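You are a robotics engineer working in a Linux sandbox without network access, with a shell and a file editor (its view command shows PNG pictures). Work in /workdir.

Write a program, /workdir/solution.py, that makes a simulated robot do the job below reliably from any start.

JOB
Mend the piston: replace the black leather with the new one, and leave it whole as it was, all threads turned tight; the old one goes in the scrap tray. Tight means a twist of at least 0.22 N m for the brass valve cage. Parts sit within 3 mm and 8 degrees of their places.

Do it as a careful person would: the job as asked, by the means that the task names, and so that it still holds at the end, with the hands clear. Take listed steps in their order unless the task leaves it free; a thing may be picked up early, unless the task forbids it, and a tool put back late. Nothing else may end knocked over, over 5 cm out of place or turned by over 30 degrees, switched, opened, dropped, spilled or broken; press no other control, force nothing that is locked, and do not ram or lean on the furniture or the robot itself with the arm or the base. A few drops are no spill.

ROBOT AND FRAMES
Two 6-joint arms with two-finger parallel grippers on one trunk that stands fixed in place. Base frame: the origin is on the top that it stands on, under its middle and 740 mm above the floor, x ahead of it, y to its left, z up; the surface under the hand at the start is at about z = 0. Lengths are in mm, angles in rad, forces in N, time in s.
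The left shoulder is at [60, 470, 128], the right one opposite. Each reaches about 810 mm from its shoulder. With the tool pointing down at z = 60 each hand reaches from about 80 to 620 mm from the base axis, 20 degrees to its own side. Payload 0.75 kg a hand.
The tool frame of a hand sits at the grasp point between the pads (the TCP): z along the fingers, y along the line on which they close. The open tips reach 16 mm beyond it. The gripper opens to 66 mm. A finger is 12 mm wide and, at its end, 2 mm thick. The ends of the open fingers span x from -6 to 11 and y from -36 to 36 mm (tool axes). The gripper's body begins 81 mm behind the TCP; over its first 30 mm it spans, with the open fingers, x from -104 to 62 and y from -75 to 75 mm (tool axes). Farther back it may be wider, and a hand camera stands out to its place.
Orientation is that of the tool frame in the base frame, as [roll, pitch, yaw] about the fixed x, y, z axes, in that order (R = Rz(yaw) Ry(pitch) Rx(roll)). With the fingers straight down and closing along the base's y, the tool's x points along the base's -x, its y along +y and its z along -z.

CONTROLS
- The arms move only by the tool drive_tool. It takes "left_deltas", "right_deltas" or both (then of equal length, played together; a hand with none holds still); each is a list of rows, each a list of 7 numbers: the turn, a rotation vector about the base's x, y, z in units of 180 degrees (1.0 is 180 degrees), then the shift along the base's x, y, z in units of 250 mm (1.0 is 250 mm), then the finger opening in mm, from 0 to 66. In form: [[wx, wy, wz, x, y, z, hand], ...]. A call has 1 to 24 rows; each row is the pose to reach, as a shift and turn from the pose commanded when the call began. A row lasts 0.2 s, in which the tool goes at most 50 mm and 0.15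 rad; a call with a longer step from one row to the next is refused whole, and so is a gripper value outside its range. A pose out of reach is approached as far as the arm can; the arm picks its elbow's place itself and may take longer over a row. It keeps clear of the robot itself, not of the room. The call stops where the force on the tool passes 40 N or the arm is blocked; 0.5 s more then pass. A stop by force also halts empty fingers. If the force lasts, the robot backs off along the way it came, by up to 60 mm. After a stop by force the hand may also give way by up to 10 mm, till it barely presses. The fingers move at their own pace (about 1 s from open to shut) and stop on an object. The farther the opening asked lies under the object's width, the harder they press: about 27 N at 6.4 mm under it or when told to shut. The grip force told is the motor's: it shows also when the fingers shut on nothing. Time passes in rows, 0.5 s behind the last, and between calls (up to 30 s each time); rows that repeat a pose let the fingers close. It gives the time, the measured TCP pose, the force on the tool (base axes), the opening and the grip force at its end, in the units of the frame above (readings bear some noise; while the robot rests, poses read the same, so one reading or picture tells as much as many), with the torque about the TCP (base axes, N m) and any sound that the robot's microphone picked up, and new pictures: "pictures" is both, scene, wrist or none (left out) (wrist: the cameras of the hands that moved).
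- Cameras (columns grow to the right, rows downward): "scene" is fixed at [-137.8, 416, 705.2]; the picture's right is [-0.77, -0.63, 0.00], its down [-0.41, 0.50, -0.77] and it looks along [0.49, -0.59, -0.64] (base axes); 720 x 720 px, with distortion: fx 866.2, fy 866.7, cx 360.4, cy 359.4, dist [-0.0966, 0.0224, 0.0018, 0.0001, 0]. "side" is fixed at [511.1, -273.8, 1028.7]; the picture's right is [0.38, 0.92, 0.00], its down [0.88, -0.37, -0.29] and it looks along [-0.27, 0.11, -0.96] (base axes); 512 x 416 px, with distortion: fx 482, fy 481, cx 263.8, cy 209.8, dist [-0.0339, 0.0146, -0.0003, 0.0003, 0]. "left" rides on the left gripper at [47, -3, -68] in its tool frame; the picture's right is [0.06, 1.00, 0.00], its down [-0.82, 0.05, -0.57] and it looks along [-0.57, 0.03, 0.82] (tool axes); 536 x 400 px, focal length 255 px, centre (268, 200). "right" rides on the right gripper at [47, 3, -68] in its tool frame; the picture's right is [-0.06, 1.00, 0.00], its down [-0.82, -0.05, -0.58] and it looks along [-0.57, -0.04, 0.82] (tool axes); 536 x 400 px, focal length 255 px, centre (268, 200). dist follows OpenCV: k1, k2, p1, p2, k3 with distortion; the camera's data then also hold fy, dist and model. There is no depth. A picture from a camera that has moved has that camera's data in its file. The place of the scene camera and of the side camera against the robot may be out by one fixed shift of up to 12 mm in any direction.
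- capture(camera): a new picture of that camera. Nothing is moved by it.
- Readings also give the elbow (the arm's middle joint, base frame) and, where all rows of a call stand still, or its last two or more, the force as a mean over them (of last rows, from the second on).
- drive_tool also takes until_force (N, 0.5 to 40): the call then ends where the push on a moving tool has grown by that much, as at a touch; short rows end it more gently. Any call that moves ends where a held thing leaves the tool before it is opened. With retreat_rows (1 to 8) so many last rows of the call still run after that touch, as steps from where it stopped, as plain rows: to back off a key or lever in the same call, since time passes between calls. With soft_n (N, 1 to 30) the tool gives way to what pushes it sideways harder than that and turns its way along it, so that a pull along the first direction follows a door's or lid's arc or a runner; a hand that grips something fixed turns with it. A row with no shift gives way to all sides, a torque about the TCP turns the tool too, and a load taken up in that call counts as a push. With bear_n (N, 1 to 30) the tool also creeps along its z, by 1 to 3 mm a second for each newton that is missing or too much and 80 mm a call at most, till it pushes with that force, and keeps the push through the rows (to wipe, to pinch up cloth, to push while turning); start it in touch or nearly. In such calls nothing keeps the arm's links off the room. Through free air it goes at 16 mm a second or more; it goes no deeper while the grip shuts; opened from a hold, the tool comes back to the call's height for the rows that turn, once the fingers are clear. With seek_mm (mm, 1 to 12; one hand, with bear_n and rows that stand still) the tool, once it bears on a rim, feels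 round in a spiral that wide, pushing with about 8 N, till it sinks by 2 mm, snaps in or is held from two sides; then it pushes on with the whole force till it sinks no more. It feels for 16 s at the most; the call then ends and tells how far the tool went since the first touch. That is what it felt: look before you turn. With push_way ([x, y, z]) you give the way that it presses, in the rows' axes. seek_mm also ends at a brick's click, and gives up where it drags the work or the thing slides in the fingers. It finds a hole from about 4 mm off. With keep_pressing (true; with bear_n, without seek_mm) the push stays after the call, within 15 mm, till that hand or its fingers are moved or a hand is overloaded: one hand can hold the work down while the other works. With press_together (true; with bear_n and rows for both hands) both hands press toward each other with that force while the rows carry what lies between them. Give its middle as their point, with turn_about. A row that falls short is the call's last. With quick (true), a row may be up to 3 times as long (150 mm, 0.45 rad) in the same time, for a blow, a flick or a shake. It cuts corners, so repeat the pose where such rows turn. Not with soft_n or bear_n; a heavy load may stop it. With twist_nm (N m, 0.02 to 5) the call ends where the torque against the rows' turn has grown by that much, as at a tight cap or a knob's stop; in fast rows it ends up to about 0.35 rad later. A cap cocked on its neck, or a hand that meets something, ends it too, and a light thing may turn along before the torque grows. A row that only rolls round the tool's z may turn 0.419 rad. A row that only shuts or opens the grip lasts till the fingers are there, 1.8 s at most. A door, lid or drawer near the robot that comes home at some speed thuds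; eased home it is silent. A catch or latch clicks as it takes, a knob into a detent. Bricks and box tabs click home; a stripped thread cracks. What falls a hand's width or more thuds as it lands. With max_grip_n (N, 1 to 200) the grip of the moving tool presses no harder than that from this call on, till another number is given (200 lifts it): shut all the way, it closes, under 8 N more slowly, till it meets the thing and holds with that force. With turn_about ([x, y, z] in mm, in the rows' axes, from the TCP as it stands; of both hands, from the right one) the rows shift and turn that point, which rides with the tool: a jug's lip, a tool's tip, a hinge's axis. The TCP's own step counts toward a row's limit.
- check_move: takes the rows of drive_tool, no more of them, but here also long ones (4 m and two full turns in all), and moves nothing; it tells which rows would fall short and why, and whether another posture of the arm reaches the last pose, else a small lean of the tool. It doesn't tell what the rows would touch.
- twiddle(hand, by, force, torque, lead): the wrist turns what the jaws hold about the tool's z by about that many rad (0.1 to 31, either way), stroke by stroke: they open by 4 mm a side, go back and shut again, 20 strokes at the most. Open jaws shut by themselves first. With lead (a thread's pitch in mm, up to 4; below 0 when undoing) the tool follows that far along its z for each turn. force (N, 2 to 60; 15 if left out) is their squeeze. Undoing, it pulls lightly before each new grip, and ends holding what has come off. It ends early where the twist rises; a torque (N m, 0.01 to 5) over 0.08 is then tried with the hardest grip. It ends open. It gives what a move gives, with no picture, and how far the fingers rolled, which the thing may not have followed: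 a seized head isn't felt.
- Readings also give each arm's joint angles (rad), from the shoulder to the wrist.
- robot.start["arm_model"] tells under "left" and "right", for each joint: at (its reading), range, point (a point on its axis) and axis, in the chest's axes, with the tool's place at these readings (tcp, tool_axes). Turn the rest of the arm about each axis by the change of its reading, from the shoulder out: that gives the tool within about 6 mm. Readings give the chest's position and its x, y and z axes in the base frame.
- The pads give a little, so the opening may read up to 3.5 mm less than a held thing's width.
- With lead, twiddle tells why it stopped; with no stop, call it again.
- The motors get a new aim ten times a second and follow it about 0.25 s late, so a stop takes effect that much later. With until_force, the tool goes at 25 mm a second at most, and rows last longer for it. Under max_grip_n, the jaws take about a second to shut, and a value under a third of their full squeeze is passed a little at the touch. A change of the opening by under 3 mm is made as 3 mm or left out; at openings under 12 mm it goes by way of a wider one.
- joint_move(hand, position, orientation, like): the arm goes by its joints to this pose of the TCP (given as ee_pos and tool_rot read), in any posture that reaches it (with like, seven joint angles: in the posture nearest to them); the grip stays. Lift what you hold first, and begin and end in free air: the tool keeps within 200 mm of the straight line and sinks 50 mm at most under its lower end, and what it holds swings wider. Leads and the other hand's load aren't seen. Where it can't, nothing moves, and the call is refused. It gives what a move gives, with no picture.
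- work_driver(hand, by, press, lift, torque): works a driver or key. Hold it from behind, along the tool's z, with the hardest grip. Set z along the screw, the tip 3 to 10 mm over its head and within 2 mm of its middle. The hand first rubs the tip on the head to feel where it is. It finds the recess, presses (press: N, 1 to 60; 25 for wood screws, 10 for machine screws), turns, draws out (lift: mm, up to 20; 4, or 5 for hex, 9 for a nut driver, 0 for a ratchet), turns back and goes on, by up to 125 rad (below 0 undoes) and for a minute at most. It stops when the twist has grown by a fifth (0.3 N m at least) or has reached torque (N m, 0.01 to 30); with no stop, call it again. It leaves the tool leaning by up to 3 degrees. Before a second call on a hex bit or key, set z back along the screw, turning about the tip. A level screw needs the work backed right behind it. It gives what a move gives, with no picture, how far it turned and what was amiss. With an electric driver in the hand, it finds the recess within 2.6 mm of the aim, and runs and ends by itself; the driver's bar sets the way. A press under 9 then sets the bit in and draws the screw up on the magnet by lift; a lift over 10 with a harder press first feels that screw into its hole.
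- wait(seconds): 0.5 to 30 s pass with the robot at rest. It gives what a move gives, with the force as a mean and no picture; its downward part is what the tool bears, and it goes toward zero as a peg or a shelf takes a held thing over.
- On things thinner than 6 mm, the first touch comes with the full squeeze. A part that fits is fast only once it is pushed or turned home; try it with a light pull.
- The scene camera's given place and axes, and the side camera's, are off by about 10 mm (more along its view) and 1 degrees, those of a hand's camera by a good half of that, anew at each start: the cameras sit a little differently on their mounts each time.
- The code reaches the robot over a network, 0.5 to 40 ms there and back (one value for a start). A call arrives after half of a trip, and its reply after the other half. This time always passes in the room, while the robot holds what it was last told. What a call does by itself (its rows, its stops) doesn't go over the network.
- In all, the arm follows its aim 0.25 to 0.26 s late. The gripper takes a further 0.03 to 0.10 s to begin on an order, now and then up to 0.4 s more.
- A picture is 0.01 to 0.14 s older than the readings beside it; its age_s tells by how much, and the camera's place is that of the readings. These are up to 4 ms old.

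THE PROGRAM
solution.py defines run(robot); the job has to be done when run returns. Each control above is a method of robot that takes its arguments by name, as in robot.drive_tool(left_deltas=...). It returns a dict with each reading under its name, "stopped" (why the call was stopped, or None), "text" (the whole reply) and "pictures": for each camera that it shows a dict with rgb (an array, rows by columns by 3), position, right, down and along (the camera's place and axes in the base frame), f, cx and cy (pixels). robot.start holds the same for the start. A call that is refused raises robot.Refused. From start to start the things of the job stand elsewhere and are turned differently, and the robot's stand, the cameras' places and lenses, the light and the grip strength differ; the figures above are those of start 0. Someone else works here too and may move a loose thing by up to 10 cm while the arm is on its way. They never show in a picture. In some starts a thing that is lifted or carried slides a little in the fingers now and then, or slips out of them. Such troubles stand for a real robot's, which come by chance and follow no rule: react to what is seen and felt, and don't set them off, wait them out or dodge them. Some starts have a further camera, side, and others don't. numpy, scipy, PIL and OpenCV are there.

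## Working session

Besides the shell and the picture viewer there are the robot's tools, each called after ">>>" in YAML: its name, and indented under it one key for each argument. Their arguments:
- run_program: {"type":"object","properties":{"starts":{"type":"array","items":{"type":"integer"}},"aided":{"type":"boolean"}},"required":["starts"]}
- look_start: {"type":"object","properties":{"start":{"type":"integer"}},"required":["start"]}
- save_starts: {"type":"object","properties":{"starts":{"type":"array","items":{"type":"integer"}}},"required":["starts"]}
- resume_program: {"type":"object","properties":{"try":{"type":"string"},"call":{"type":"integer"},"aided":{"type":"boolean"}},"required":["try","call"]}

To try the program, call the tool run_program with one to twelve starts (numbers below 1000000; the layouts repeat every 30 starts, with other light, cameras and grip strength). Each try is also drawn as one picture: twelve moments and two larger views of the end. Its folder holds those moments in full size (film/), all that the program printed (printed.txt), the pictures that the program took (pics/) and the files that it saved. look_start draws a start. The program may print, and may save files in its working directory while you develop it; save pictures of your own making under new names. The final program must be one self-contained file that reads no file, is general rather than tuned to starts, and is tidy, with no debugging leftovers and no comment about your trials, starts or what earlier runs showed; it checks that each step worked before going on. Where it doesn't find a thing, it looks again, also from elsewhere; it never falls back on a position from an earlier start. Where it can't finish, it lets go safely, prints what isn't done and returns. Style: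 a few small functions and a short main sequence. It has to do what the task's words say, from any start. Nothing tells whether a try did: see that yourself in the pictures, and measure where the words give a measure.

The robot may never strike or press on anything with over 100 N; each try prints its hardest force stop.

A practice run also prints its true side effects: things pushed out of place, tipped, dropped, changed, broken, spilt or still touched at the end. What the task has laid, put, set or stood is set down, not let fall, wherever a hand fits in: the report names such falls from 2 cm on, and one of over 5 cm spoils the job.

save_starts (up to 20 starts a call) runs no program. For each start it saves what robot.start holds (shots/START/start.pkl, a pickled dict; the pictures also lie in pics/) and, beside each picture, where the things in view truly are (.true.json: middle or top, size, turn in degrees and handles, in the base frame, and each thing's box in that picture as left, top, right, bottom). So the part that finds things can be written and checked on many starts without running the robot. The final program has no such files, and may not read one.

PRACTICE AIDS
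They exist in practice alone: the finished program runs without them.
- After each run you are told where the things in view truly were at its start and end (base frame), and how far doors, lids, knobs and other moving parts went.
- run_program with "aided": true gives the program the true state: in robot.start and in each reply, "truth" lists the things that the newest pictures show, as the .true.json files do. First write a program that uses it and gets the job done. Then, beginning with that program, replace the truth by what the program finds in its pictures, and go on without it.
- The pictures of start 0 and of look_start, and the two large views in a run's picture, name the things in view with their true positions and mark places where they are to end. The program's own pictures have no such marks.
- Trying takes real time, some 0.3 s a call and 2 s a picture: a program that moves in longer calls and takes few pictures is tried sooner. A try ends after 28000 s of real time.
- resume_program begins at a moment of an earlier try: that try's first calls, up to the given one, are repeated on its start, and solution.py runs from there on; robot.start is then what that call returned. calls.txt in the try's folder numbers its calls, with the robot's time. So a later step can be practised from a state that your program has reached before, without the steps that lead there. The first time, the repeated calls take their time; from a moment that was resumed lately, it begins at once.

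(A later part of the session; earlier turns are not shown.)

```bash
cd /workdir && sed -n 1,330p src/d_job.py
```

```text
# ---------------------------------------------------------------- what is on the bench, and where

GOOD, SURE = .45, .65  # shares of a shape's edges that a picture has to show


def tones(view):
    """Warmth and brightness of each pixel."""
    logs = np.log(view.image + 10)
    return np.dstack([logs[..., 0] - logs[..., 2], logs.mean(axis=2)])


def best(results):
    return max(results, key=lambda result: result[1], default=(None, 0.))


def hand_for(pose, heading, held, lift=0.):
    """Tool pose that brings a part, held so, lift mm above pose."""
    return level(pose) @ spin(heading) @ up(lift) @ inv(held)


def nearest_flat(pose, heading):
    """The heading nearest to this one in which the fingers meet two flats of the cage's head."""
    return heading + (heading_of(pose) - heading + np.pi / 6) % (np.pi / 3) - np.pi / 6


class Bench:
    def __init__(self, robot):
        self.right, self.left = Arm(robot, "right"), Arm(robot, "left")
        leather = dict(grip=21, waist=11, widths=(47, 60), squeeze=10)
        self.worn = Part("black leather", WORN, "black", seat=38, has_top=False, **leather)
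        self.new = Part("new leather", LEATHER, "warm", seat=38, **leather)
        self.upper = Part("upper leather", LEATHER, "warm", seat=68, **leather)
        self.ring = Part("spacer ring", RING, "warm", seat=42, grip=34, waist=15, widths=(38, 48), squeeze=18, has_top=False)
        self.cage = Part("valve cage", CAGE, "warm", seat=72, grip=90, waist=28, widths=(27, 48), squeeze=200)
        self.parts = [self.worn, self.new, self.ring, self.upper, self.cage]
        self.stack = [self.worn, self.ring, self.upper, self.cage]
        self.piston = self.tray = None
        self.leaflet, self.table = np.zeros((0, 3)), {}

    def model(self, *without):
        """The piston's shapes with their places on it."""
        parts = [(BLOCK, HERE), (STEM, HERE)] + [(part.shape, up(part.seat)) for part in self.stack if part not in without]
        return parts if self.cage in self.stack else parts + [(POPPET, up(POPPET_SEAT))]

    def bodies(self, *without):
        return [(shape, self.piston @ place) for shape, place in self.model(*without)]

    def floor(self, arm, place):
        """The table's pose at a place, as this arm reads it."""
        known, shoulder = self.piston if arm is self.right else self.tray, frame((*arm.shoulder, 0))
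        plane = level(shoulder @ spin(arm.bearing(place) - arm.bearing(known[:3, 3])) @ inv(shoulder) @ known)
        offset = np.r_[place[:2] - plane[:2, 3], 0]
        return frame(offset - [0, 0, offset @ plane[:3, 2]]) @ plane

    def safe(self, part=None):
        """Height of the TCP at which the hand, with this part, clears the piston and the loose parts."""
        return (CAGE_TOP if self.cage in self.stack else STEM_TOP) + 24 + (part.grip if part else 16)

    def bulks(self, but):
        """Points on the piston, on its block and on each loose part but that one."""
        column = post(0, 0, 28, int(CAGE_TOP if self.cage in self.stack else STEM_TOP))
        loose = [apply(part.pose, part.shape.fixed[:, :3]) for part in self.parts if part.pose is not None and part is not but]
        return [apply(self.piston, column), apply(self.piston, BLOCK_BULK), *loose]

    def obstacles(self, but):
        """A tree of points on all things but that part."""
        robot = [post(*arm.shoulder, *bulk) for arm in (self.right, self.left) for bulk in ((105, 12), (70, 250))]
        return cKDTree(np.vstack([post(0, 0, 55, 300), *robot, self.leaflet, apply(self.tray, TRAY_BULK), *self.bulks(but)]))

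    def crowding(self, part, poses):
        """How far, up to 40 mm and more where it is all round, things reach toward the hand in each pose."""
        points = np.array([apply(pose, HAND) for pose in poses])
        return size(np.maximum(0, 40 - self.obstacles(part).query(points, distance_upper_bound=40)[0]), 8, axis=1)

    def roomiest(self, arm, part, options):
        """Of the options (cost, tool pose, ...), the cheapest within reach, with crowding as a further cost."""
        costs = self.crowding(part, [option[1] for option in options]) + [option[0] for option in options]
        for index in np.argsort(costs):
            if arm.reaches(options[index][1]) and arm.reaches(options[index][1] @ up(-45)):
                return options[index][1:]
        raise Trouble(f"the {part.name} is out of reach")

    # ---- seeing

    def overview(self, arm, bearing, radius):
        """A picture of the table from high up, that way and that far from the shoulder."""
        arm.travel(frame((*arm.shoulder, 335), (0, 0, bearing)) @ frame((radius, 0, 0)) @ tip(.2) @ DOWN, 290, 15)
        view = arm.look()
        self.table.setdefault(arm, np.median(tones(view)[:260, 130:410][view.free[:260, 130:410] > 0], axis=0))
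        return view

    def masks(self, arm, view):
        """Where the picture shows the leaflet and, off it, something warm in colour or black."""
        warmth, light = np.moveaxis(tones(view) - self.table[arm], 2, 0)
        white = cv2.morphologyEx((light - 1.5 * warmth > .85) * view.free, cv2.MORPH_OPEN, np.ones((9, 9)))
        patches = cv2.findContours(white.astype(np.uint8), cv2.RETR_EXTERNAL, cv2.CHAIN_APPROX_SIMPLE)[0]
        patches = [patch[:, 0] for patch in patches if cv2.contourArea(patch) > 2000]
        paper = view.hull(np.vstack(patches)) if patches else 0 * white
        hue, bare = warmth + .3 * light, view.free * (1 - paper)
        return {"paper": paper, "warm": (hue > .24) * bare, "black": ((light < -.4) & (hue < -.15)) * bare}

    def note_leaflet(self, view):
        pixels = np.argwhere(self.masks(self.right, view)["paper"][::4, ::4])[:, ::-1] * 4.
        cells = np.unique(np.round(view.on_level(pixels, 0) / 15) * 15, axis=0)
        cells = cells[size(cells, axis=1) < 750]
        self.leaflet = np.vstack([self.leaflet] + [cells + [LEAFLET_LEAN * z, 0, z] for z in range(10, 280, 20)])

    def spot_piston(self, view):
        """Pose of the piston, found by its block, and how well it matches."""
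        middle, shifts = frame((280, -150, 0)), grid(span(260, 3), span(330, 3), [0])
        shifts = shifts[view.share(self.masks(self.right, view)["warm"], apply(middle, circle(38, 29)[::4, :3]), shifts) > .6]
        poses = [middle @ spin(angle) for angle in np.arange(-12, 12) * np.pi / 24]
        return best(fit([view], self.model(self.cage), pose, (6, 8, .04, .1), [(CAGE, pose @ up(self.cage.seat))])
                    for pose in likely(view, [(BLOCK, HERE)], poses, shifts, count=8))

    def spot_tray(self, view, near, reach, turn):
        """Pose of the tray near a place, and how well it matches."""
        if self.left.held is not None:
            view.free *= 1 - view.hull(view.pixels(apply(self.left.pose @ self.left.held, post(0, 0, 33, 20))))
        poses = [near @ spin(angle) for angle in span(turn, np.pi / 24)]
        return search(view, [(TRAY, HERE)], poses, grid(span(reach, 4), span(reach, 4), [0]), (6, 8, .03, .1))

    def spot(self, arm, view, part, ground, reach, toppled=True):
        """Pose of a part within reach of a place on the ground, standing or toppled, and how well it matches."""
        mask = self.masks(arm, view)[part.colour]
        for points in self.bulks(part) if arm is self.right else ():
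            mask = mask * (1 - view.hull(view.pixels(points)))
        step = size(view.eye - ground[:3, 3]) / 130
        shifts = grid(span(reach, step), span(reach, step), span(7, 3.5))
        shifts = shifts[view.share(mask, apply(ground, box((-20, 20), (-20, 20), (14, 14))), shifts) > .2]
        core = circle(*{CAGE: (11, 80), RING: (18.5, 25)}.get(part.shape, (25, 17)))[::4, :3]
        stances = [(0, turn) for turn in np.arange(6 if part is self.cage else 1) * np.pi / 18]
        stances += ([(np.pi, 0)] * part.has_top + [(np.pi / 2, turn) for turn in np.arange(24) * np.pi / 12]) * toppled
        results = []
        for tilt, turn in stances:
            lying = tilt == np.pi / 2
            if lying and best(results)[1] > SURE:
                break
            pose = ground @ spin(turn) @ part.resting(tilt)
            some = shifts[view.share(mask, apply(pose, core), shifts) > .55]
            pose, match = search(view, [(part.shape, HERE)], [pose], some, (5, 6, .15, .02) if lying else (5, 6, .02, .1),
                                 count=2 if lying else 4)
            if match and view.stands_out(mask, apply(pose, part.shape.fixed[:, :3])) > .35:
                results.append((pose, match - .1 * (tilt > 0)))
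        return best(results)

    def find(self, arm, part, last):
        """Looks for a loose part, first from above its last place and then from all round."""
        radius, results = size(last[:2] - arm.shoulder), []
        for aside, back in [(0, 100), (.35, 170), (-.35, 170), (.35, 30), (-.35, 30), (.8, 100), (-.8, 100)]:
            view = self.overview(arm, arm.bearing(last) + aside, np.clip(radius - back, 200, 400))
            results.append(self.spot(arm, view, part, self.floor(arm, view.on_level(np.array([[268, 170.]]), 0)[0]), 300))
            if best(results)[1] > SURE - .04 * len(results):
                part.pose = best(results)[0]
                return
        raise Trouble(f"the {part.name} was not found")

    def find_tray(self):
        for bearing, radius in [(-.8, 340), (-.5, 340), (-1.05, 340), (-.65, 390), (-.8, 240), (-.2, 300)]:
            near = frame((*self.left.shoulder, 0), (0, 0, bearing)) @ frame((radius + 120, 0, 0))
            pose, match = self.spot_tray(self.overview(self.left, bearing, radius), near, 230, np.pi / 2)
            if match > .7:
                self.tray = frame((*pose[:2, 3], 0), (0, 0, heading_of(pose)))
                return
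        raise Trouble("the scrap tray was not found")

    def tray_heading(self):
        """The left hand's heading in which the fingers open along the tray's long side."""
        heading = heading_of(self.tray) + np.pi / 2
        return heading - np.pi * np.round((heading - self.left.bearing(self.tray[:3, 3])) / np.pi)

    def see_tray(self):
        """Looks down on the tray from close by and takes its pose anew."""
        for _ in range(4):
            self.left.travel(level(self.tray) @ spin(self.tray_heading()) @ frame((-10, 0, 150)) @ DOWN, self.safe(self.worn), 5)
            view, last = self.left.look(), self.tray
            pose, match = self.spot_tray(view, last, 110, .55)
            if match < .6:
                self.find_tray()
                continue
            self.tray = pose
            if size(gap(last, pose)[:3]) < 35:
                return view
        raise Trouble("the scrap tray is not seen clearly")

    def see_piston(self, heading, height, reach=3):
        """Looks down on the piston with the empty hand and takes its pose anew."""
        self.right.travel(level(self.piston) @ spin(heading) @ up(height) @ DOWN, self.safe())
        view = self.right.look()
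        shifts = grid(span(reach, 1 + reach // 20), span(reach, 1 + reach // 20), span(reach * .6 + 1.5, 1.5 + reach // 10))
        hidden = [(CAGE, self.piston @ up(self.cage.seat))] if self.cage in self.stack else []
        pose, match = search(view, self.model(self.cage), [self.piston], shifts, (2, 2, .01, .02), hidden, count=3)
        if match < GOOD:
            raise Trouble("the piston does not look as it should")
        self.piston = pose
        return view

    def see_on_stem(self, view, part, low, high):
        """Pose of a part that hangs on the stem between these heights, and how well it matches."""
        near = level(self.piston) @ spin(heading_of(self.right.pose)) @ up((low + high) / 2)
        shifts = grid(span(4, 1), span(4, 1), span((high - low) / 2, 1)) @ near[:3, :3].T
        poses = [near @ spin(turn) for turn in span(.53 * (part is self.cage), .13)]
        return search(view, [(part.shape, HERE)], poses, shifts, (3, 3, .01, .1), self.bodies(part)[2:], count=4)

    def see_held(self, arm, part):
        """Takes the held part's pose in the tool frame anew; the fingers may press a leather oval."""
        view, meant = arm.look(), arm.pose @ arm.held
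        poses = [meant @ up(part.grip - 10) @ tip(angle) @ up(10 - part.grip) for angle in (0, -.1, .1)]
        pose, match = best(search(view, [(part.shape, np.diag([1 + .6 * oval, 1 - oval, 1, 1]))], poses,
                                  grid(span(5, 1), span(5, 1), span(7, 1)), (3, 4, .06, 1e-4))
                           for oval in span(.05, .025)[2:3 if part.shape in (RING, CAGE) else None])
        if match < GOOD or not part.fits(arm.width):
            raise Trouble(f"the {part.name} is not seen in the hand")
        arm.held = inv(arm.pose) @ pose
        return view

    # ---- planning

    def grasp_for(self, arm, part):
        """Tool pose that takes a loose part, and the part's pose in the hand."""
        tilt, bearing = tilt_of(part.pose), arm.bearing(part.pose[:3, 3])
        if abs(tilt - np.pi / 2) < 1:
            across = np.cross([0, 0, 1], part.pose[:3, 2])
            across /= size(across)
            pose = part.pose @ spin(np.arctan2(-across @ part.pose[:3, 0], across @ part.pose[:3, 1]))
            stances = [(cost, pose, tilt - lean) for cost, lean in ((0, .7), (25, 0))]
        else:
            turns = span(2.8, .175)
            if part is self.cage:
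                turns = nearest_flat(part.pose, bearing) - bearing + span(2.2, np.pi / 3)
            flip = tip(np.pi * (tilt > 2))
            stances = [(4 * abs(turn) + 40 * (slant == .4), level(part.pose @ flip) @ spin(bearing + turn) @ flip, slant)
                       for turn in turns for slant in ((0, .4) if tilt < 2 else (np.pi - .7,))]
        return self.roomiest(arm, part, [(cost, pose @ inv(part.in_hand(slant)), part.in_hand(slant))
                                         for cost, pose, slant in stances])

    def free_spot(self, arm, part, held):
        """A clear place on the table for a part held so, and the hand's heading there."""
        places = grid(np.arange(80, 440, 15), np.arange(-470, 300, 15))
        places = places[abs(size(places - arm.shoulder, axis=1) - 395) < 155]
        costs = .03 * size(places - self.piston[:2, 3], axis=1)
        for user in (arm, self.left) if part is self.worn else (arm,):
            costs += .004 * np.maximum(0, size(places - user.shoulder, axis=1) - 460) ** 2
        for height, wanted in ((20, 95), (100, 125)):
            costs += np.maximum(0, wanted - self.obstacles(part).query(np.c_[places, np.full(len(places), height)])[0])
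        options = [(costs[index] + 4 * abs(turn), self.floor(arm, places[index]), arm.bearing(places[index]) + turn)
                   for index in np.argsort(costs)[:60] for turn in span(1.8, .35)]
        return self.roomiest(arm, part, [(cost, hand_for(ground, heading, held), ground, heading)
                                         for cost, ground, heading in options])[1:]


# ---------------------------------------------------------------- the steps of the job

TIGHT = .48  # N m over the free running twist: 0.22 and a margin for the joints' friction


class Job(Bench):
    def survey(self):
        """Finds the tray, the leaflet, the piston and the new leather."""
        for arm in (self.left, self.right):
            if not arm.calibrate(arm.robot.start["pictures"][arm.side]):
                self.overview(arm, arm.bearing(arm.pose[:3, 3]), 250)
                arm.calibrate(arm.reply["pictures"][arm.side])
        self.find_tray()
        self.rest(self.left)
        views, results = [], []
        for place in [(.5, 250), (1., 260), (.75, 350), (1.25, 340), (.1, 250), (1.5, 250)]:
            views.append(self.overview(self.right, *place))
            self.note_leaflet(views[-1])
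            results.append(self.spot_piston(views[-1]))
            if len(views) > 2 and best(results)[1] > GOOD + .1:
                break
        if best(results)[1] < GOOD:
            raise Trouble("the piston was not found")
        self.piston = best(results)[0]
        self.see_piston(self.heading(), 250, 24)
        self.see_piston(self.heading(), 195, 5)
        ground = self.floor(self.right, np.array([230., -200]))
        self.new.pose, match = best(self.spot(self.right, view, self.new, ground, 330, False) for view in views)
        if match < SURE - .1:
            self.find(self.right, self.new, self.piston[:3, 3])

    def heading(self, turn=-.6):
        """The right hand's heading at the piston."""
        return self.right.bearing(self.piston[:3, 3]) + turn

    def rest(self, arm):
        arm.travel(frame((260, 400 if arm is self.left else -330, 300)) @ DOWN, 290, within=15)

    def close_on(self, arm, part, held):
        if not part.fits(arm.grip(0, part.squeeze)):
            raise Trouble(f"the {part.name} was not gripped")
        arm.held, part.pose = held, None

    # ---- on the table

    def pick_up(self, arm, part):
        """Takes a loose part, after a last look from just above it."""
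        for _ in range(5):
            grasp, held = self.grasp_for(arm, part)
            arm.travel(grasp @ up(-45), self.safe())
            view, last = arm.look(), part.pose
            pose, match = self.spot(arm, view, part, self.floor(arm, last[:3, 3]), 45)
            if match < GOOD:
                self.find(arm, part, last[:3, 3])
                continue
            part.pose = pose
            if size(pose[:2, 3] - last[:2, 3]) < 10 and size(pose[:3, 2] - last[:3, 2]) < .2:
                grasp, held = self.grasp_for(arm, part)
                arm.settle(grasp @ up(-32), 2.5)
                arm.lower(grasp, 9)
                self.close_on(arm, part, held)
                return arm.move(up(30) @ arm.pose, 10)
        raise Trouble(f"the {part.name} could not be picked up")

    def fetch(self, arm, part):
        """Gets a loose part into the hand from above; a toppled one is first set upright."""
        for _ in range(5):
            if arm.held is None:
                self.pick_up(arm, part)
            if tilt_of(DOWN @ arm.held) < (.6 if part is self.worn else .3):
                return
            self.park(arm, part)
        raise Trouble(f"the {part.name} could not be set upright")

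    def set_down(self, arm, part, ground, heading, stance=HERE):
        """Lowers the held part till the ground bears it, lets go and draws the hand back."""
        above = arm.eased(hand_for(ground, heading, arm.held @ inv(stance), 14))
```

```bash
cd /workdir && sed -n 331,800p src/d_job.py
```

```text
        arm.lower(above, 6) and arm.lower(frame(-21 * ground[:3, 2]) @ above, 2.5)
        if arm.pose[2, 3] > above[2, 3] - 5:
            raise Trouble(f"the {part.name} met something on its way down")
        part.pose = arm.pose @ arm.held
        arm.release()
        arm.move(arm.pose @ up(-45), 15)

    def park(self, arm, part):
        """Sets the held part down on a free spot, as nearly upright as the hand can lean."""
        slant = tilt_of(DOWN @ arm.held)
        stance = part.resting(max(0 if slant < 1.2 else np.pi / 2, slant - .73))
        ground, heading = self.free_spot(arm, part, arm.held @ inv(stance))
        arm.travel(hand_for(ground, heading, arm.held @ inv(stance), 25), self.safe(part))
        self.see_held(arm, part)
        self.set_down(arm, part, ground, heading, stance)
        pose, match = self.spot(arm, arm.look(), part, self.floor(arm, part.pose[:3, 3]), 45)
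        if match < GOOD:
            raise Trouble(f"the {part.name} is not where it was set down")
        part.pose = pose

    # ---- on the stem

    def draw_off(self, part, height):
        """Lifts the held part straight up from that height till it is clear of the stem."""
        grasp = self.right.pose
        for lift in np.linspace(0, STEM_TOP + 8 - height, int(2 + (STEM_TOP - height) / 12))[1:]:
            self.right.move(grasp @ up(-lift), 6)

    def take_off(self, part):
        arm = self.right
        self.see_piston(self.heading(), 150)
        grasp = hand_for(self.piston, self.heading(), part.in_hand(), part.seat)
        arm.settle(grasp @ up(-36), 2.5)
        arm.lower(grasp, 13)
        self.close_on(arm, part, part.in_hand())
        self.stack.remove(part)
        self.draw_off(part, part.seat)

    def thread_on(self, part, heading):
        """Lowers the held part over the stem till it rests; where it catches, aims a little aside."""
        arm, seat = self.right, part.seat + 8 * (part is self.cage)
        arm.travel(hand_for(self.piston, heading, arm.held, STEM_TOP + 10), self.safe(part))
        for aside in [(0, 0), (0, 0), (2, 0), (-2, 0), (0, 2), (0, -2)]:
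            self.see_held(arm, part)
            axis = self.piston @ frame((*aside, 0))
            arm.settle(hand_for(axis, heading, arm.held, STEM_TOP + 6), 2.5)
            lowest = seat - 2 + max(0, part.grip - arm.held[2, 3])
            for height, step in [(115, 6), (99, 2.7), (lowest + 6, 6), (lowest, 2)]:
                if not arm.lower(hand_for(axis, heading, arm.held, height), step):
                    break
            height = (inv(self.piston) @ arm.pose @ arm.held)[2, 3]
            if height < seat + 12:
                self.stack.append(part)
                arm.release(min(OPEN, arm.width + (6 if part is self.ring else 20)))
                arm.move(arm.pose @ up(-14), 7)
                return arm.release()
            self.draw_off(part, height)
        raise Trouble(f"the {part.name} does not go onto the stem")

    def grip_cage(self, height, wound):
        """Takes the cage by two flats, with the wrist wound back for a stroke; gives the cage's height."""
        arm, heading = self.right, self.heading(wound)
        arm.settle(hand_for(self.piston, heading, self.cage.in_hand(), height + 8), 3)
        pose, match = self.see_on_stem(arm.look(), self.cage, height - 9, height + 5)
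        if match < GOOD:
            raise Trouble("the valve cage is not seen on the piston")
        height = (inv(self.piston) @ pose)[2, 3]
        arm.settle(hand_for(self.piston, nearest_flat(pose, heading), self.cage.in_hand(), height))
        self.close_on(arm, self.cage, self.cage.in_hand())
        return height

    def unscrew(self):
        """Turns the cage by half turns till it rises no more, and lifts it off."""
        self.see_piston(self.heading(-np.pi / 2), 195)
        heights = [self.grip_cage(self.cage.seat + 5, -np.pi / 2)]
        while len(heights) < 3 or heights[-1] - heights[-3] > .8 or heights[-1] < self.cage.seat + 6:
            if len(heights) > 15:
                raise Trouble("the valve cage does not come loose")
            self.right.roll(np.pi)
            self.right.release(52)
            heights.append(self.grip_cage(heights[-1] + 1, -np.pi / 2))
        self.stack.remove(self.cage)
        self.draw_off(self.cage, heights[-1])

    def tighten(self, free):
        """Turns on in small steps for half a turn; True once the twist has grown well over the free running one."""
        arm, turned, twists = self.right, 0., [0., 0.]
        while turned < np.pi or (twists[-1] > .2 and turned < np.pi + .3):
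            step = .02 if twists[-1] > .17 or turned < .1 else .05
            arm.roll(-step)
            turned += step
            twists.append(arm.torque[2] - free)
            if twists[-1] > TIGHT and twists[-2] > TIGHT / 2:
                arm.roll(.03)
                return True
        return False

    def screw_on(self):
        """Runs the cage down by half turns, and the last of the way by feel."""
        self.see_piston(self.heading(np.pi / 2), 195)
        arm, height, twists = self.right, self.cage.seat + 8, []
        for _ in range(16):
            height = self.grip_cage(height - 1, np.pi / 2)
            if height > self.cage.seat + 2:
                arm.roll(-np.pi)
                twists.append(arm.torque[2])
            elif self.tighten(np.clip(np.median(twists or [.1]), 0, .15)):
                return arm.release()
            arm.release(52)
        raise Trouble("the valve cage does not get tight")

    # ---- whole steps, which go on from wherever the part is

    def lift_off(self, part):
        if part is self.cage:
            self.unscrew()
        else:
            self.take_off(part)

    def remove(self, part):
        if part in self.stack:
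            self.lift_off(part)
        if self.right.held is not None:
            self.park(self.right, part)

    def mount(self, part):
        if part not in self.stack:
            self.fetch(self.right, part)
            self.thread_on(part, self.heading())
        if part is self.cage:
            self.screw_on()
        view = self.see_piston(self.heading(), 195 if part is self.cage else 150)
        pose, match = self.see_on_stem(view, part, part.seat - 4, part.seat + 6)
        if match < GOOD:
            raise Trouble(f"the {part.name} is not seen on the piston")
        if (inv(self.piston) @ pose)[2, 3] > part.seat + (1.8 if part is self.cage else 4):
            self.lift_off(part)
            raise Trouble(f"the {part.name} did not reach its seat")

    def scrap(self, part):
        arm = self.left
        if arm.held is None:
            self.rest(self.right)
            self.see_tray()
            self.find(arm, part, part.pose[:3, 3])
        self.fetch(arm, part)
        self.see_tray()
        arm.settle(arm.eased(hand_for(self.tray, self.tray_heading(), arm.held, 45)), 3)
        self.see_held(arm, part)
        self.set_down(arm, part, self.tray @ up(4), self.tray_heading())
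        pose, match = self.spot(arm, self.see_tray(), part, self.tray @ up(4), 45)
        if match < GOOD or (abs((inv(self.tray) @ pose)[:3, 3]) > [50, 35, 25]).any():
            raise Trouble(f"the {part.name} is not seen in the tray")
        self.rest(arm)

    def is_on_stem(self, part):
        """Looks whether the part sits on the piston, and notes it."""
        self.stack = [other for other in self.stack if other is not part] + [part]
        pose, match = self.see_on_stem(self.see_piston(self.heading(), 195), part, part.seat - 3, part.seat + 9)
        if match < GOOD + .08 or abs((inv(self.piston) @ pose)[2, 3] - part.seat - 3) > 8:
            self.stack.remove(part)
        return part in self.stack

    def recover(self, arm, part):
        """Backs away after a failed step and finds out where the part is."""
        last = arm.pose[:3, 3] if part.pose is None else part.pose[:3, 3]
        if arm.held is None or part in self.stack or not part.fits(arm.grip(0, part.squeeze)):
            arm.release()
        arm.move(arm.eased(arm.pose @ up(-np.clip(self.safe(part) - arm.pose[2, 3], 0, 110))), 8)
        if arm.held is None:
            part.pose = None
            near = part in self.stack or (arm is self.right and size(last[:2] - self.piston[:2, 3]) < 80)
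            if not (near and self.is_on_stem(part)):
                self.find(arm, part, last)

    def insist(self, step, arm, part):
        for _ in range(6):
            try:
                return step(part)
            except Trouble as trouble:
                print(f"{trouble}; trying again")
                self.recover(arm, part)
        raise Trouble(f"six tries with the {part.name} failed")
```

```bash
cd /workdir && for s in 13 22 20; do echo "=== $s"; awk '/^scrap/{f=1} f' runs/024_start$s/log.txt | cut -c1-190 | head -90; done
```

```text
=== 13
scrap black leather call 610 t=886
  [68/v57] spot_tray<see_tray<scrap m=0.87 [453.  162.7  -5.4] tilt[ 0.9 -0.7] yaw -112  0.4s
  [69/v58] spot<find<scrap m=0.83 [154.5 -55.9 -18.8] tilt[-0.  -1.4] yaw 0 stances [0.83, 0, 0] 0.3s
  -> roomiest [154.5 -58.4   2.2] tilt[-0.  -1.4] inv yaw -90 crowding 39
  SHORT call 622 ['left hand out of reach, approached as far as the arm can: row 19 (row 19: joint 6 at its end (1 is at the shoulder); short by 2.0 mm and 0.105 rad)'] move<settle<travel<pi
  TROUBLE in scrap a move fell short
a move fell short; trying again
recover black leather call 622 t=920
  TROUBLE in recover a place is out of reach
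Stopped: a place is out of reach. Not done: scrap the black leather
=== 22
scrap black leather call 600 t=851
  [60/v50] spot_tray<see_tray<scrap m=0.87 [551.4 135.   -6.8] tilt[-1.6 -0.8] yaw -54  0.4s
  [61/v51] spot<find<scrap m=0.80 [165.   70.7 -12.4] tilt[-1.   1.4] yaw -0 stances [0.8, 0, 0] 0.3s
  -> roomiest [165.1  69.3   8.7] tilt[-1.   1.4] inv yaw -75 crowding 0
  [62/v52] spot<pick_up<fetch m=0.76 [155.6  70.5  -3.3] tilt[-2.7 -0.9] yaw 0 stances [0.76, 0, 0] 0.1s
  -> roomiest [155.4  68.4  17.7] tilt[-2.7 -0.9] inv yaw -67 crowding 6
  -> width 52.4
  [63/v53] spot_tray<see_tray<scrap m=0.83 [562.4 142.3  -6.4] tilt[-0.9  0.2] yaw -53  0.4s
  [64/v54] see_held<scrap<run m=0.65 [563.1 142.4  39.4] tilt[-6.6  3.8] yaw 37 held [ 0.6  0.2 22.1] tilt[-0.1 -0.9] inv yaw 0 oval 0.025 0.3s
  contact set_down<scrap z=20.7 goal z=12.7
  -> set down [567.1 140.2  -1.4] tilt[-4.5  2.5] yaw 37 over ground 1.0
  [65/v55] spot_tray<see_tray<scrap m=0.89 [560.9 145.3  -5.8] tilt[-2.4 -2. ] yaw -54  0.4s
  [66/v55] spot<scrap<run m=0.71 [567.7 145.9   1.9] tilt[-2.3 -1.7] yaw -54 stances [0.71, 0, 0.51] 3.0s
  TROUBLE in scrap the black leather is not seen in the tray
the black leather is not seen in the tray; trying again
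recover black leather call 645 t=922
  [67/v56] spot<find<recover m=0.51 [593.8 155.9  22.2] tilt[47.6 31.4] UP0.10 yaw 33 stances [0.77, 0, 0.71] 1.5s
   spot nothing
  [68/v58] spot<find<recover m=0.46 [572.7  63.6  18.8] tilt[-6.7 56.8] UP0.06 yaw 97 stances [0.34, 0, 0.47] 0.4s
   spot nothing
  [69/v60] spot<find<recover m=0.45 [585.2  66.   21.9] tilt[ 18.9 -54. ] UP-0.04 yaw 109 stances [0, 0, 0.5] 0.5s
   spot nothing
scrap black leather call 661 t=964
  [70/v62] spot_tray<see_tray<scrap m=0.87 [561.1 145.1  -5. ] tilt[-2.4 -2. ] yaw -54  0.4s
  [71/v63] spot<find<scrap m=0.84 [614.1 173.   26.8] tilt[44.  32.6] UP-0.30 yaw -144 stances [0.77, 0, 0.84] 1.6s
   spot nothing
  [72/v65] spot<find<scrap m=0.49 [572.1 143.1  22.4] tilt[-5.8 56.3] UP-0.16 yaw -85 stances [0.34, 0, 0.56] 0.7s
  [73/v66] spot<find<scrap m=0.27 [527.9 204.7  26.2] tilt[-44.7 -35.9] UP0.01 yaw -141 stances [0, 0, 0.35] 0.3s
  [74/v67] spot<find<scrap m=0.49 [588.8 120.6  28.6] tilt[-29.9 -48.4] UP0.12 yaw -121 stances [0.34, 0, 0.53] 0.8s
   spot nothing
  [75/v69] spot<find<scrap m=0.56 [ 31.7 -14.   14.8] tilt[ 42.2 -38.6] UP0.07 yaw -42 stances [0.39, 0, 0.67] 2.5s
  TROUBLE in roomiest the black leather is out of reach
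the black leather is out of reach; trying again
recover black leather call 682 t=1018
  TROUBLE in recover a place is out of reach
Stopped: a place is out of reach. Not done: scrap the black leather
=== 20
scrap black leather call 583 t=844
  [60/v51] spot_tray<see_tray<scrap m=0.37 [577.6 205.5   6.7] tilt[-0.2  0.6] yaw -92  0.4s
  [61/v52] spot_tray<find_tray<see_tray m=0.93 [485.1 165.5 -11.9] tilt[-3.5 -1.7] yaw -106  4.4s
  [62/v53] spot_tray<see_tray<scrap m=0.37 [586.5 208.9   1.4] tilt[-0.8  1.5] yaw -93  0.4s
  [63/v54] spot_tray<find_tray<see_tray m=0.92 [481.  168.1  -4.3] tilt[-1.5 -2.1] yaw -106  3.9s
  [64/v55] spot_tray<see_tray<scrap m=0.36 [584.7 210.3   2.2] tilt[-0.3 -0.7] yaw -94  0.4s
  [65/v56] spot_tray<find_tray<see_tray m=0.93 [480.7 168.6  -4.2] tilt[-1.5 -2.4] yaw -106  3.9s
  [66/v57] spot_tray<see_tray<scrap m=0.37 [584.4 216.3   2. ] tilt[ 0.3 -1. ] yaw -93  0.4s
  [67/v58] spot_tray<find_tray<see_tray m=0.94 [485.6 165.3 -12.3] tilt[-3.6 -1.4] yaw -106  3.8s
  TROUBLE in scrap the scrap tray is not seen clearly
the scrap tray is not seen clearly; trying again
recover black leather call 611 t=908
  [68/v59] spot<find<recover m=0.81 [331.8   7.   -4.1] tilt[-0.2 -0.3] yaw -0 stances [0.81, 0, 0] 0.3s
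scrap black leather call 615 t=916
  [69/v60] spot_tray<see_tray<scrap m=0.34 [585.4 214.    1.9] tilt[-0.5  1.1] yaw -97  0.4s
  [70/v61] spot_tray<find_tray<see_tray m=0.95 [485.1 165.8 -12. ] tilt[-3.4 -1.6] yaw -106  4.2s
  [71/v62] spot_tray<see_tray<scrap m=0.41 [582.5 211.    3.1] tilt[-0.5  2. ] yaw -95  0.4s
  [72/v63] spot_tray<find_tray<see_tray m=0.95 [480.4 168.5  -4.9] tilt[-1.3 -2. ] yaw -106  4.2s
  [73/v64] spot_tray<see_tray<scrap m=0.38 [582.7 207.6   1.3] tilt[-0.8  0.3] yaw -92  0.4s
  [74/v65] spot_tray<find_tray<see_tray m=0.95 [484.8 165.3 -11.9] tilt[-3.4 -1.8] yaw -106  4.2s
  [75/v66] spot_tray<see_tray<scrap m=0.36 [582.3 205.6   3.1] tilt[-0.4  0.2] yaw -94  0.4s
  [76/v67] spot_tray<find_tray<see_tray m=0.95 [484.6 165.8 -12. ] tilt[-3.4 -1.6] yaw -106  3.9s
  TROUBLE in scrap the scrap tray is not seen clearly
the scrap tray is not seen clearly; trying again
recover black leather call 640 t=973
  [77/v68] spot<find<recover m=0.80 [330.9   8.5  -3.1] tilt[-0.1 -1. ] yaw 0 stances [0.8, 0, 0] 0.3s
scrap black leather call 644 t=981
  [78/v69] spot_tray<see_tray<scrap m=0.35 [584.5 204.1   0.1] tilt[-1.5  2.2] yaw -96  0.4s
  [79/v70] spot_tray<find_tray<see_tray m=0.94 [485.2 165.4 -11.6] tilt[-3.4 -1.5] yaw -106  4.3s
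  [80/v71] spot_tray<see_tray<scrap m=0.48 [464.7 169.6   1.1] tilt[-0.1  0.2] yaw -107  0.4s
  [81/v72] spot_tray<find_tray<see_tray m=0.94 [485.1 165.5 -11.9] tilt[-3.3 -1.6] yaw -106  4.0s
  [82/v73] spot_tray<see_tray<scrap m=0.38 [580.7 206.9   0.2] tilt[-0.3  2.5] yaw -106  0.4s
  [83/v74] spot_tray<find_tray<see_tray m=0.94 [480.8 168.6  -4.8] tilt[-1.4 -2. ] yaw -106  4.2s
  [84/v75] spot_tray<see_tray<scrap m=0.36 [587.  212.7   0.3] tilt[-0.4  0.7] yaw -94  0.4s
  [85/v76] spot_tray<find_tray<see_tray m=0.93 [480.8 168.7  -4.3] tilt[-1.5 -2.3] yaw -106  4.1s
  TROUBLE in scrap the scrap tray is not seen clearly
the scrap tray is not seen clearly; trying again
recover black leather call 671 t=1040
  [86/v77] spot<find<recover m=0.80 [331.1   7.5  -5.2] tilt[-0.6 -0.9] yaw -0 stances [0.8, 0, 0] 0.2s
scrap black leather call 675 t=1048
  [87/v78] spot_tray<see_tray<scrap m=0.35 [581.5 200.3   2.1] tilt[-0.6  1.2] yaw -94  0.4s
  [88/v79] spot_tray<find_tray<see_tray m=0.95 [480.9 169.1  -4.3] tilt[-1.6 -2.3] yaw -106  4.1s
  [89/v80] spot_tray<see_tray<scrap m=0.39 [581.7 213.8   4.2] tilt[-0.4 -0.7] yaw -94  0.4s
  [90/v81] spot_tray<find_tray<see_tray m=0.96 [485.  165.4 -11.6] tilt[-3.4 -1.9] yaw -106  4.0s
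  [91/v82] spot_tray<see_tray<scrap m=0.34 [580.6 202.8   4.4] tilt[-0.7 -0.6] yaw -93  0.3s
  [92/v83] spot_tray<find_tray<see_tray m=0.94 [485.2 165.9 -12.2] tilt[-3.5 -1.7] yaw -106  3.8s
  [93/v84] spot_tray<see_tray<scrap m=0.37 [582.5 204.7   3.4] tilt[-1.   3.2] yaw -98  0.4s
  [94/v85] spot_tray<find_tray<see_tray m=0.93 [480.5 168.6  -4.8] tilt[-1.5 -2.3] yaw -106  4.0s
  TROUBLE in scrap the scrap tray is not seen clearly
the scrap tray is not seen clearly; trying again
recover black leather call 701 t=1104
  [95/v86] spot<find<recover m=0.79 [331.3   7.8  -4.7] tilt[-0.7 -1. ] yaw 0 stances [0.79, 0, 0] 0.3s
scrap black leather call 705 t=1113
  [96/v87] spot_tray<see_tray<scrap m=0.35 [584.9 221.9   1. ] tilt[-0.5 -0. ] yaw -94  0.4s
  [97/v88] spot_tray<find_tray<see_tray m=0.95 [480.6 168.9  -4. ] tilt[-1.4 -2.5] yaw -106  4.1s
  [98/v89] spot_tray<see_tray<scrap m=0.35 [581.6 214.6   3.2] tilt[-0.7 -0.3] yaw -94  0.4s
  [99/v90] spot_tray<find_tray<see_tray m=0.95 [481.1 168.7  -4.7] tilt[-1.5 -2.1] yaw -106  4.1s
  [100/v91] spot_tray<see_tray<scrap m=0.36 [582.  219.3   3. ] tilt[-0.4 -0.7] yaw -94  0.4s
  [101/v92] spot_tray<find_tray<see_tray m=0.95 [480.7 168.8  -4.5] tilt[-1.3 -1.8] yaw -106  3.8s
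  [102/v93] spot_tray<see_tray<scrap m=0.37 [585.1 206.6   1.4] tilt[0.1 1.2] yaw -95  0.4s
  [103/v94] spot_tray<find_tray<see_tray m=0.94 [481.  168.   -4.2] tilt[-1.4 -1.9] yaw -106  4.2s
  TROUBLE in scrap the scrap tray is not seen clearly
the scrap tray is not seen clearly; trying again
recover black leather call 731 t=1171
  [104/v95] spot<find<recover m=0.78 [330.8   8.1  -4.7] tilt[-0.3 -0.9] yaw -0 stances [0.78, 0, 0] 0.3s
scrap black leather call 735 t=1179
  [105/v96] spot_tray<see_tray<scrap m=0.36 [584.2 204.5   1.3] tilt[-0.1  0.9] yaw -93  0.4s
  [106/v97] spot_tray<find_tray<see_tray m=0.94 [485.1 165.2 -11.8] tilt[-3.5 -1.5] yaw -106  3.9s
  [107/v98] spot_tray<see_tray<scrap m=0.35 [578.7 197.5   6.3] tilt[ 0.6 -0.4] yaw -94  0.4s
  [108/v99] spot_tray<find_tray<see_tray m=0.92 [481.1 168.1  -5.1] tilt[-1.4 -1.8] yaw -106  3.8s
  [109/v100] spot_tray<see_tray<scrap m=0.34 [582.6 213.3   1.9] tilt[-0.2 -0.4] yaw -93  0.4s
  [110/v101] spot_tray<find_tray<see_tray m=0.96 [480.8 168.4  -4.7] tilt[-1.4 -1.9] yaw -106  4.0s
  [111/v102] spot_tray<see_tray<scrap m=0.36 [586.2 207.4   0.7] tilt[0.1 0.6] yaw -94  0.4s
  [112/v103] spot_tray<find_tray<see_tray m=0.94 [484.9 166.  -11.9] tilt[-3.4 -1.8] yaw -106  4.1s
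  TROUBLE in scrap the scrap tray is not seen clearly
the scrap tray is not seen clearly; trying again
recover black leather call 761 t=1236
  [113/v104] spot<find<recover m=0.81 [330.8   8.   -3.4] tilt[-0.1 -0.9] yaw 0 stances [0.81, 0, 0] 0.3s
Stopped: six tries with the black leather failed. Not done: scrap the black leather
```

```bash
cd /workdir && for s in 4 19 28 2; do echo "=== $s"; awk '/DROPPED|LAID|remove/{f=1} f' runs/024_start$s/log.txt | grep -v "roll\|see_on_stem" | cut -c1-190 | head -60; done; ls runs/024_start13
```

```text
=== 4
DROPPED 0 call 37
  [12/v7] spot<find<flips m=0.81 [ 151.5 -179.     2.6] tilt[-1.9  0.5] yaw -0 stances [0.81, 0.81, 0] 0.4s
TRUTH [([148.0, -166.0, 9.0], 0), ([345.0, -70.0, 77.0], 0)]
  -> roomiest [ 151.5 -176.9   23.6] tilt[-1.9  0.5] inv yaw 73 crowding 0
  [13/v8] spot<pick_up<fetch m=0.90 [ 153.  -173.8   -0.7] tilt[-0.6  1.7] yaw -0 stances [0.9, 0.6, 0] 0.2s
  -> roomiest [ 153.4 -171.2   20.2] tilt[-0.6  1.7] inv yaw 73 crowding 0
  -> width 53.3
  -> roomiest [184.4 -78.   18.3] tilt[-3.2  0.2] inv yaw 72 crowding 0
  SOUND ['heard: thud'] grip<release<flips<run
DROPPED 1 call 54
  [14/v9] spot<find<flips m=0.96 [ 166.2 -173.9    8.5] tilt[-2.6 -0.5] inv yaw 0 stances [0.77, 0.96, 0] 0.3s
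TRUTH [([164.0, -164.0, 9.0], 180), ([345.0, -70.0, 77.0], 0)]
  -> roomiest [ 167.8 -165.9    2.6] tilt[ 4.3 36. ] UP-0.77 yaw 80 crowding 2
  [15/v10] spot<pick_up<fetch m=0.61 [ 170.  -169.4   20.5] tilt[-1.3  3.3] inv yaw -0 stances [0.41, 0.61, 0.37] 1.6s
  -> roomiest [ 170.2 -161.7   14. ] tilt[-1.  39.4] UP-0.73 yaw 90 crowding 0
  -> width 53.3
  -> roomiest [ 210.1 -216.7   33. ] tilt[-32.1 -23.2] UP-0.72 yaw 39 crowding 0
  [16/v11] see_held<park<fetch m=0.84 [ 207.9 -217.5   48.7] tilt[-42.5 -37.6] UP-0.14 yaw 42 held [ 8.3 -0.4  5.7] tilt[-35.5   3.2] UP0.78 yaw -2 oval 0.025 0.3s
  -> set down [ 205.4 -221.    17.8] tilt[-45. -35.] UP-0.11 yaw 38 over ground 22.4
  [17/v12] spot<park<fetch m=0.77 [ 182.4 -242.3    1.7] tilt[-3.1  2.8] yaw -0 stances [0.77, 0.44, 0] 0.3s
  -> roomiest [ 182.2 -239.5   22.6] tilt[-3.1  2.8] inv yaw 62 crowding 0
  [18/v13] spot<pick_up<fetch m=0.88 [ 176.2 -245.2    0.2] tilt[-0.4  1.8] yaw -0 stances [0.88, 0.63, 0] 0.2s
  -> roomiest [ 177.  -242.8   21.1] tilt[-0.4  1.8] inv yaw 63 crowding 0
  -> width 51.8
  -> roomiest [184.4 -78.   18.3] tilt[-3.2  0.2] inv yaw 72 crowding 0
  SOUND ['heard: thud'] grip<release<flips<run
DROPPED 2 call 103
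  [19/v14] spot<find<flips m=0.89 [ 164.7 -125.4   10.2] tilt[-2.   0.7] inv yaw -0 stances [0.67, 0.89, 0] 0.3s
TRUTH [([164.0, -116.0, 9.0], 180), ([345.0, -70.0, 77.0], 0)]
=== 19
DROPPED 0 call 34
  [13/v7] spot<find<flips m=0.71 [ 224.  -339.1    0.4] tilt[-0.9  0.8] yaw -0 stances [0.71, 0.55, 0] 0.3s
TRUTH [([219.0, -332.0, 9.0], 0), ([345.0, -170.0, 77.0], 0)]
  -> roomiest [ 225.3 -337.6   21.4] tilt[-0.9  0.8] inv yaw 39 crowding 0
  [14/v8] spot<pick_up<fetch m=0.81 [ 220.9 -333.6   -0.5] tilt[-0.5  0.8] yaw -0 stances [0.81, 0.56, 0] 0.2s
  -> roomiest [ 222.2 -332.    20.5] tilt[-0.5  0.8] inv yaw 40 crowding 0
  -> width 53.0
  -> roomiest [ 200.2 -123.    19.6] tilt[-1.4  0.3] inv yaw 68 crowding 0
  SOUND ['heard: thud'] grip<release<flips<run
DROPPED 1 call 53
  [15/v9] spot<find<flips m=0.91 [ 137.7 -249.4    9.8] tilt[-2.3  0.6] inv yaw -0 stances [0.75, 0.91, 0] 0.3s
TRUTH [([129.0, -248.0, 9.0], 180), ([345.0, -170.0, 77.0], 0)]
  -> roomiest [ 140.6 -241.8    3.7] tilt[10.5 35.3] UP-0.77 yaw 71 crowding 0
  [16/v10] spot<pick_up<fetch m=0.70 [ 131.4 -249.1   16.5] tilt[-2.4  0.1] inv yaw -0 stances [0.41, 0.7, 0.28] 1.6s
  -> roomiest [ 134.1 -241.4   10.5] tilt[ 9.5 35.2] UP-0.77 yaw 72 crowding 0
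  contact pick_up<fetch z=13.6 goal z=10.5
  -> width 53.2
  -> roomiest [ 199.8 -218.4   35.7] tilt[  6.5 -37.1] UP-0.75 yaw 101 crowding 0
  [17/v11] see_held<park<fetch m=0.78 [ 200.8 -221.5   52.1] tilt[  9.8 -54.8] UP-0.24 yaw 100 held [8.6 0.  5.3] tilt[-33.   -0.6] UP0.82 yaw 0 oval 0.025 0.4s
  -> set down [ 202.9 -225.6   20.4] tilt[ 10.8 -55.6] UP-0.15 yaw 101 over ground 22.0
  [18/v12] spot<park<fetch m=0.85 [ 213.6 -257.6   -2.6] tilt[1.8 1.5] yaw -0 stances [0.85, 0.36, 0] 0.2s
  -> roomiest [ 212.6 -255.9   18.4] tilt[1.8 1.5] inv yaw 144 crowding 0
  [19/v13] spot<pick_up<fetch m=0.82 [ 220.5 -256.    -0.7] tilt[-0.8  0.7] yaw -0 stances [0.82, 0.55, 0] 0.2s
  -> roomiest [ 218.6 -254.5   20.3] tilt[-0.8  0.7] inv yaw 143 crowding 0
  -> width 52.6
  -> roomiest [ 200.2 -123.    19.6] tilt[-1.4  0.3] inv yaw 68 crowding 0
  SOUND ['heard: thud'] grip<release<flips<run
DROPPED 2 call 103
  [20/v14] spot<find<flips m=0.69 [ 237.5 -202.6   -6.1] tilt[-0.4 -0.8] yaw -0 stances [0.69, 0.62, 0] 0.4s
TRUTH [([223.0, -197.0, 9.0], 0), ([345.0, -170.0, 77.0], 0)]
=== 28
remove valve cage call 16 t=35
  [11/v6] see_piston<unscrew<lift_off m=0.87 [ 253.  -166.4    0.7] tilt[-2.2 -0.1] yaw 0  0.4s
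  -> roomiest [  92.  -201.6   88.2] tilt[-1.9 -1. ] inv yaw 83 crowding 0
  [23/v18] see_held<park<remove m=0.79 [  95. -203.   23.] tilt[-2.8 -0.6] yaw 83 held [ 1.9 -1.1 89.9] tilt[ 0.7 -0.8] inv yaw 0 oval 0.000 0.1s
  contact set_down<park z=91.0 goal z=81.1
  -> set down [  95.9 -199.2    1.2] tilt[-2.1 -1.1] yaw 83 over ground 2.4
  [24/v19] spot<park<remove m=0.81 [  97.3 -199.2    1.1] tilt[-1.4 -1.3] yaw 23 stances [0.81, 0.53, 0] 0.6s
  -> roomiest [  97.3 -199.3   32.5] tilt[-28.5 -25.7] UP-0.74 yaw 42 crowding 0
  [25/v20] spot<pick_up<lay m=0.63 [  83.4 -198.2    3.4] tilt[-0.3 -2.2] yaw 25 stances [0.63, 0.44, 0.46] 4.1s
  -> roomiest [  84.  -198.6   34.9] tilt[-26.3 -27.7] UP-0.74 yaw 45 crowding 0
  [26/v21] spot<pick_up<lay m=0.67 [  83.  -198.4    3.2] tilt[ 1.  -1.3] yaw 24 stances [0.67, 0.54, 0] 1.6s
  -> roomiest [  84.2 -198.4   34.6] tilt[-25.3 -27.1] UP-0.76 yaw 45 crowding 0
  -> roomiest [  90.7 -214.4   24.8] tilt[-36.7  10.4] UP-0.75 yaw 162 crowding 0
  [27/v22] see_held<lay<topple m=0.53 [ 125.  -225.9   43.6] tilt[-53.7  16.3] UP0.20 yaw 163 held [23.7  0.7 28.7] tilt[34.3 -0.7] UP-0.80 yaw -0 oval 0.000 0.2s
  -> set down [ 120.9 -222.8   15.8] tilt[-54.3  16.4] UP0.14 yaw 163 over ground 16.6
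LAID 170
  [28/v23] spot<find<lay m=0.71 [ 136.5 -224.7   14.4] tilt[ 53.3 -20.7] UP-0.06 yaw 159 stances [0.5, 0.47, 0.71] 2.2s
TRUTH [([80.0, -220.0, 22.0], 92)]
  -> roomiest [ 107.1 -213.3   12.4] tilt[-34.4  13.4] UP-0.76 yaw 159 crowding 9
Traceback (most recent call last):
  File "solution.py", line 1207, in run
    try: MODES.get(START,_run)(robot)
         ~~~~~~~~~~~~~~~~~~~~~^^^^^^^
  File "solution.py", line 1204, in topple
    job.insist(lambda p: job.fetch(a,p),a,part); print('FETCHED'); job.park(a,part)
    ~~~~~~~~~~^^^^^^^^^^^^^^^^^^^^^^^^^^^^^^^^^
  File "solution.py", line 1043, in insist
    return step(part)
  File "solution.py", line 1204, in <lambda>
    job.insist(lambda p: job.fetch(a,p),a,part); print('FETCHED'); job.park(a,part)
                         ~~~~~~~~~^^^^^
  File "solution.py", line 856, in fetch
    self.pick_up(arm, part)
    ~~~~~~~~~~~~^^^^^^^^^^^
  File "solution.py", line 837, in pick_up
    arm.travel(grasp @ up(-45), self.safe())
    ~~~~~~~~~~^^^^^^^^^^^^^^^^^^^^^^^^^^^^^^
  File "solution.py", line 481, in travel
    self.move(self.eased(up(height - pose[2, 3]) @ pose))
    ~~~~~~~~~^^^^^^^^^^^^^^^^^^^^^^^^^^^^^^^^^^^^^^^^^^^^
  File "solution.py", line 1111, in w_move
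    try: return _move(s,goal,*a,**k)
                ~~~~~^^^^^^^^^^^^^^^
  File "solution.py", line 465, in move
    self.drive(aims[index:index + 24])
    ~~~~~~~~~~^^^^^^^^^^^^^^^^^^^^^^^^
  File "solution.py", line 1122, in w_drive
    try: return _drive(s,*a,**k)
                ~~~~~~^^^^^^^^^^
  File "solution.py", line 432, in drive
    self.read(self.robot.drive_tool(**{self.side + "_deltas": rows, "pictures": "none", **options}))
              ~~~~~~~~~~~~~~~~~~~~~^^^^^^^^^^^^^^^^^^^^^^^^^^^^^^^^^^^^^^^^^^^^^^^^^^^^^^^^^^^^^^^^
Refused: row 11 steps farther than a row can; nothing moved

=== 2
remove valve cage call 18 t=35
  [10/v6] see_piston<unscrew<lift_off m=0.85 [ 308.  -135.6    0.2] tilt[-1.6  3.2] yaw -0  0.4s
  -> roomiest [ 151.  -166.1   92.4] tilt[-2.6  2.5] inv yaw 72 crowding 0
  [22/v18] see_held<park<remove m=0.75 [ 153.  -168.9   28.8] tilt[-2.   1.7] yaw 73 held [ 1.   1.  89.1] tilt[-0.2  0.8] inv yaw -0 oval 0.000 0.2s
  contact set_down<park z=89.3 goal z=84.5
  -> set down [ 154.4 -168.5    0.3] tilt[-2.3  1.9] yaw 73 over ground -2.6
  [23/v19] spot<park<remove m=0.77 [ 156.7 -171.8    0.2] tilt[-2.1  2.7] yaw 12 stances [0.77, 0.49, 0] 0.6s
  -> roomiest [ 156.3 -169.6   31.6] tilt[-29.  -22.6] UP-0.77 yaw 42 crowding 0
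  [24/v20] spot<pick_up<lay m=0.55 [ 152.9 -157.     6.4] tilt[-1.6  1.4] yaw 12 stances [0.55, 0.44, 0.42] 4.3s
  -> roomiest [ 152.8 -155.6   37.8] tilt[-28.  -24.3] UP-0.76 yaw 43 crowding 0
  [25/v21] spot<pick_up<lay m=0.61 [ 153.2 -157.6    6.8] tilt[-1.6  1. ] yaw 12 stances [0.61, 0.44, 0.4] 4.2s
  -> roomiest [ 153.  -156.3   38.2] tilt[-28.1 -24.6] UP-0.76 yaw 43 crowding 0
  -> roomiest [  95.3 -195.9   30.6] tilt[14.7 34.3] UP-0.76 yaw 63 crowding 0
  [26/v22] see_held<lay<topple m=0.19 [  86.5 -220.1   45.7] tilt[24.  49.9] UP0.26 yaw 63 held [21.   0.  23.4] tilt[36.9 -0. ] UP-0.76 yaw 0 oval 0.000 0.2s
Traceback (most recent call last):
  File "solution.py", line 1207, in run
    try: MODES.get(START,_run)(robot)
         ~~~~~~~~~~~~~~~~~~~~~^^^^^^^
  File "solution.py", line 1203, in topple
    lay(job,part,.7,1.4)
    ~~~^^^^^^^^^^^^^^^^^
  File "solution.py", line 1189, in lay
    a.travel(hand_for(ground,heading,a.held@inv(st),25),job.safe(part)); job.see_held(a,part); job.set_down(a,part,ground,heading,st)
                                                                         ~~~~~~~~~~~~^^^^^^^^
  File "solution.py", line 1094, in w_
    try: r=f(s,*a,**k); return r
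           ~^^^^^^^^^^
  File "solution.py", line 749, in see_held
    raise Trouble(f"the {part.name} is not seen in the hand")
<run_path>.Trouble: the valve cage is not seen in the hand

calls.txt
dbg
dbg.pkl
film
film.png
log.txt
pics
printed.txt
solution.py
```

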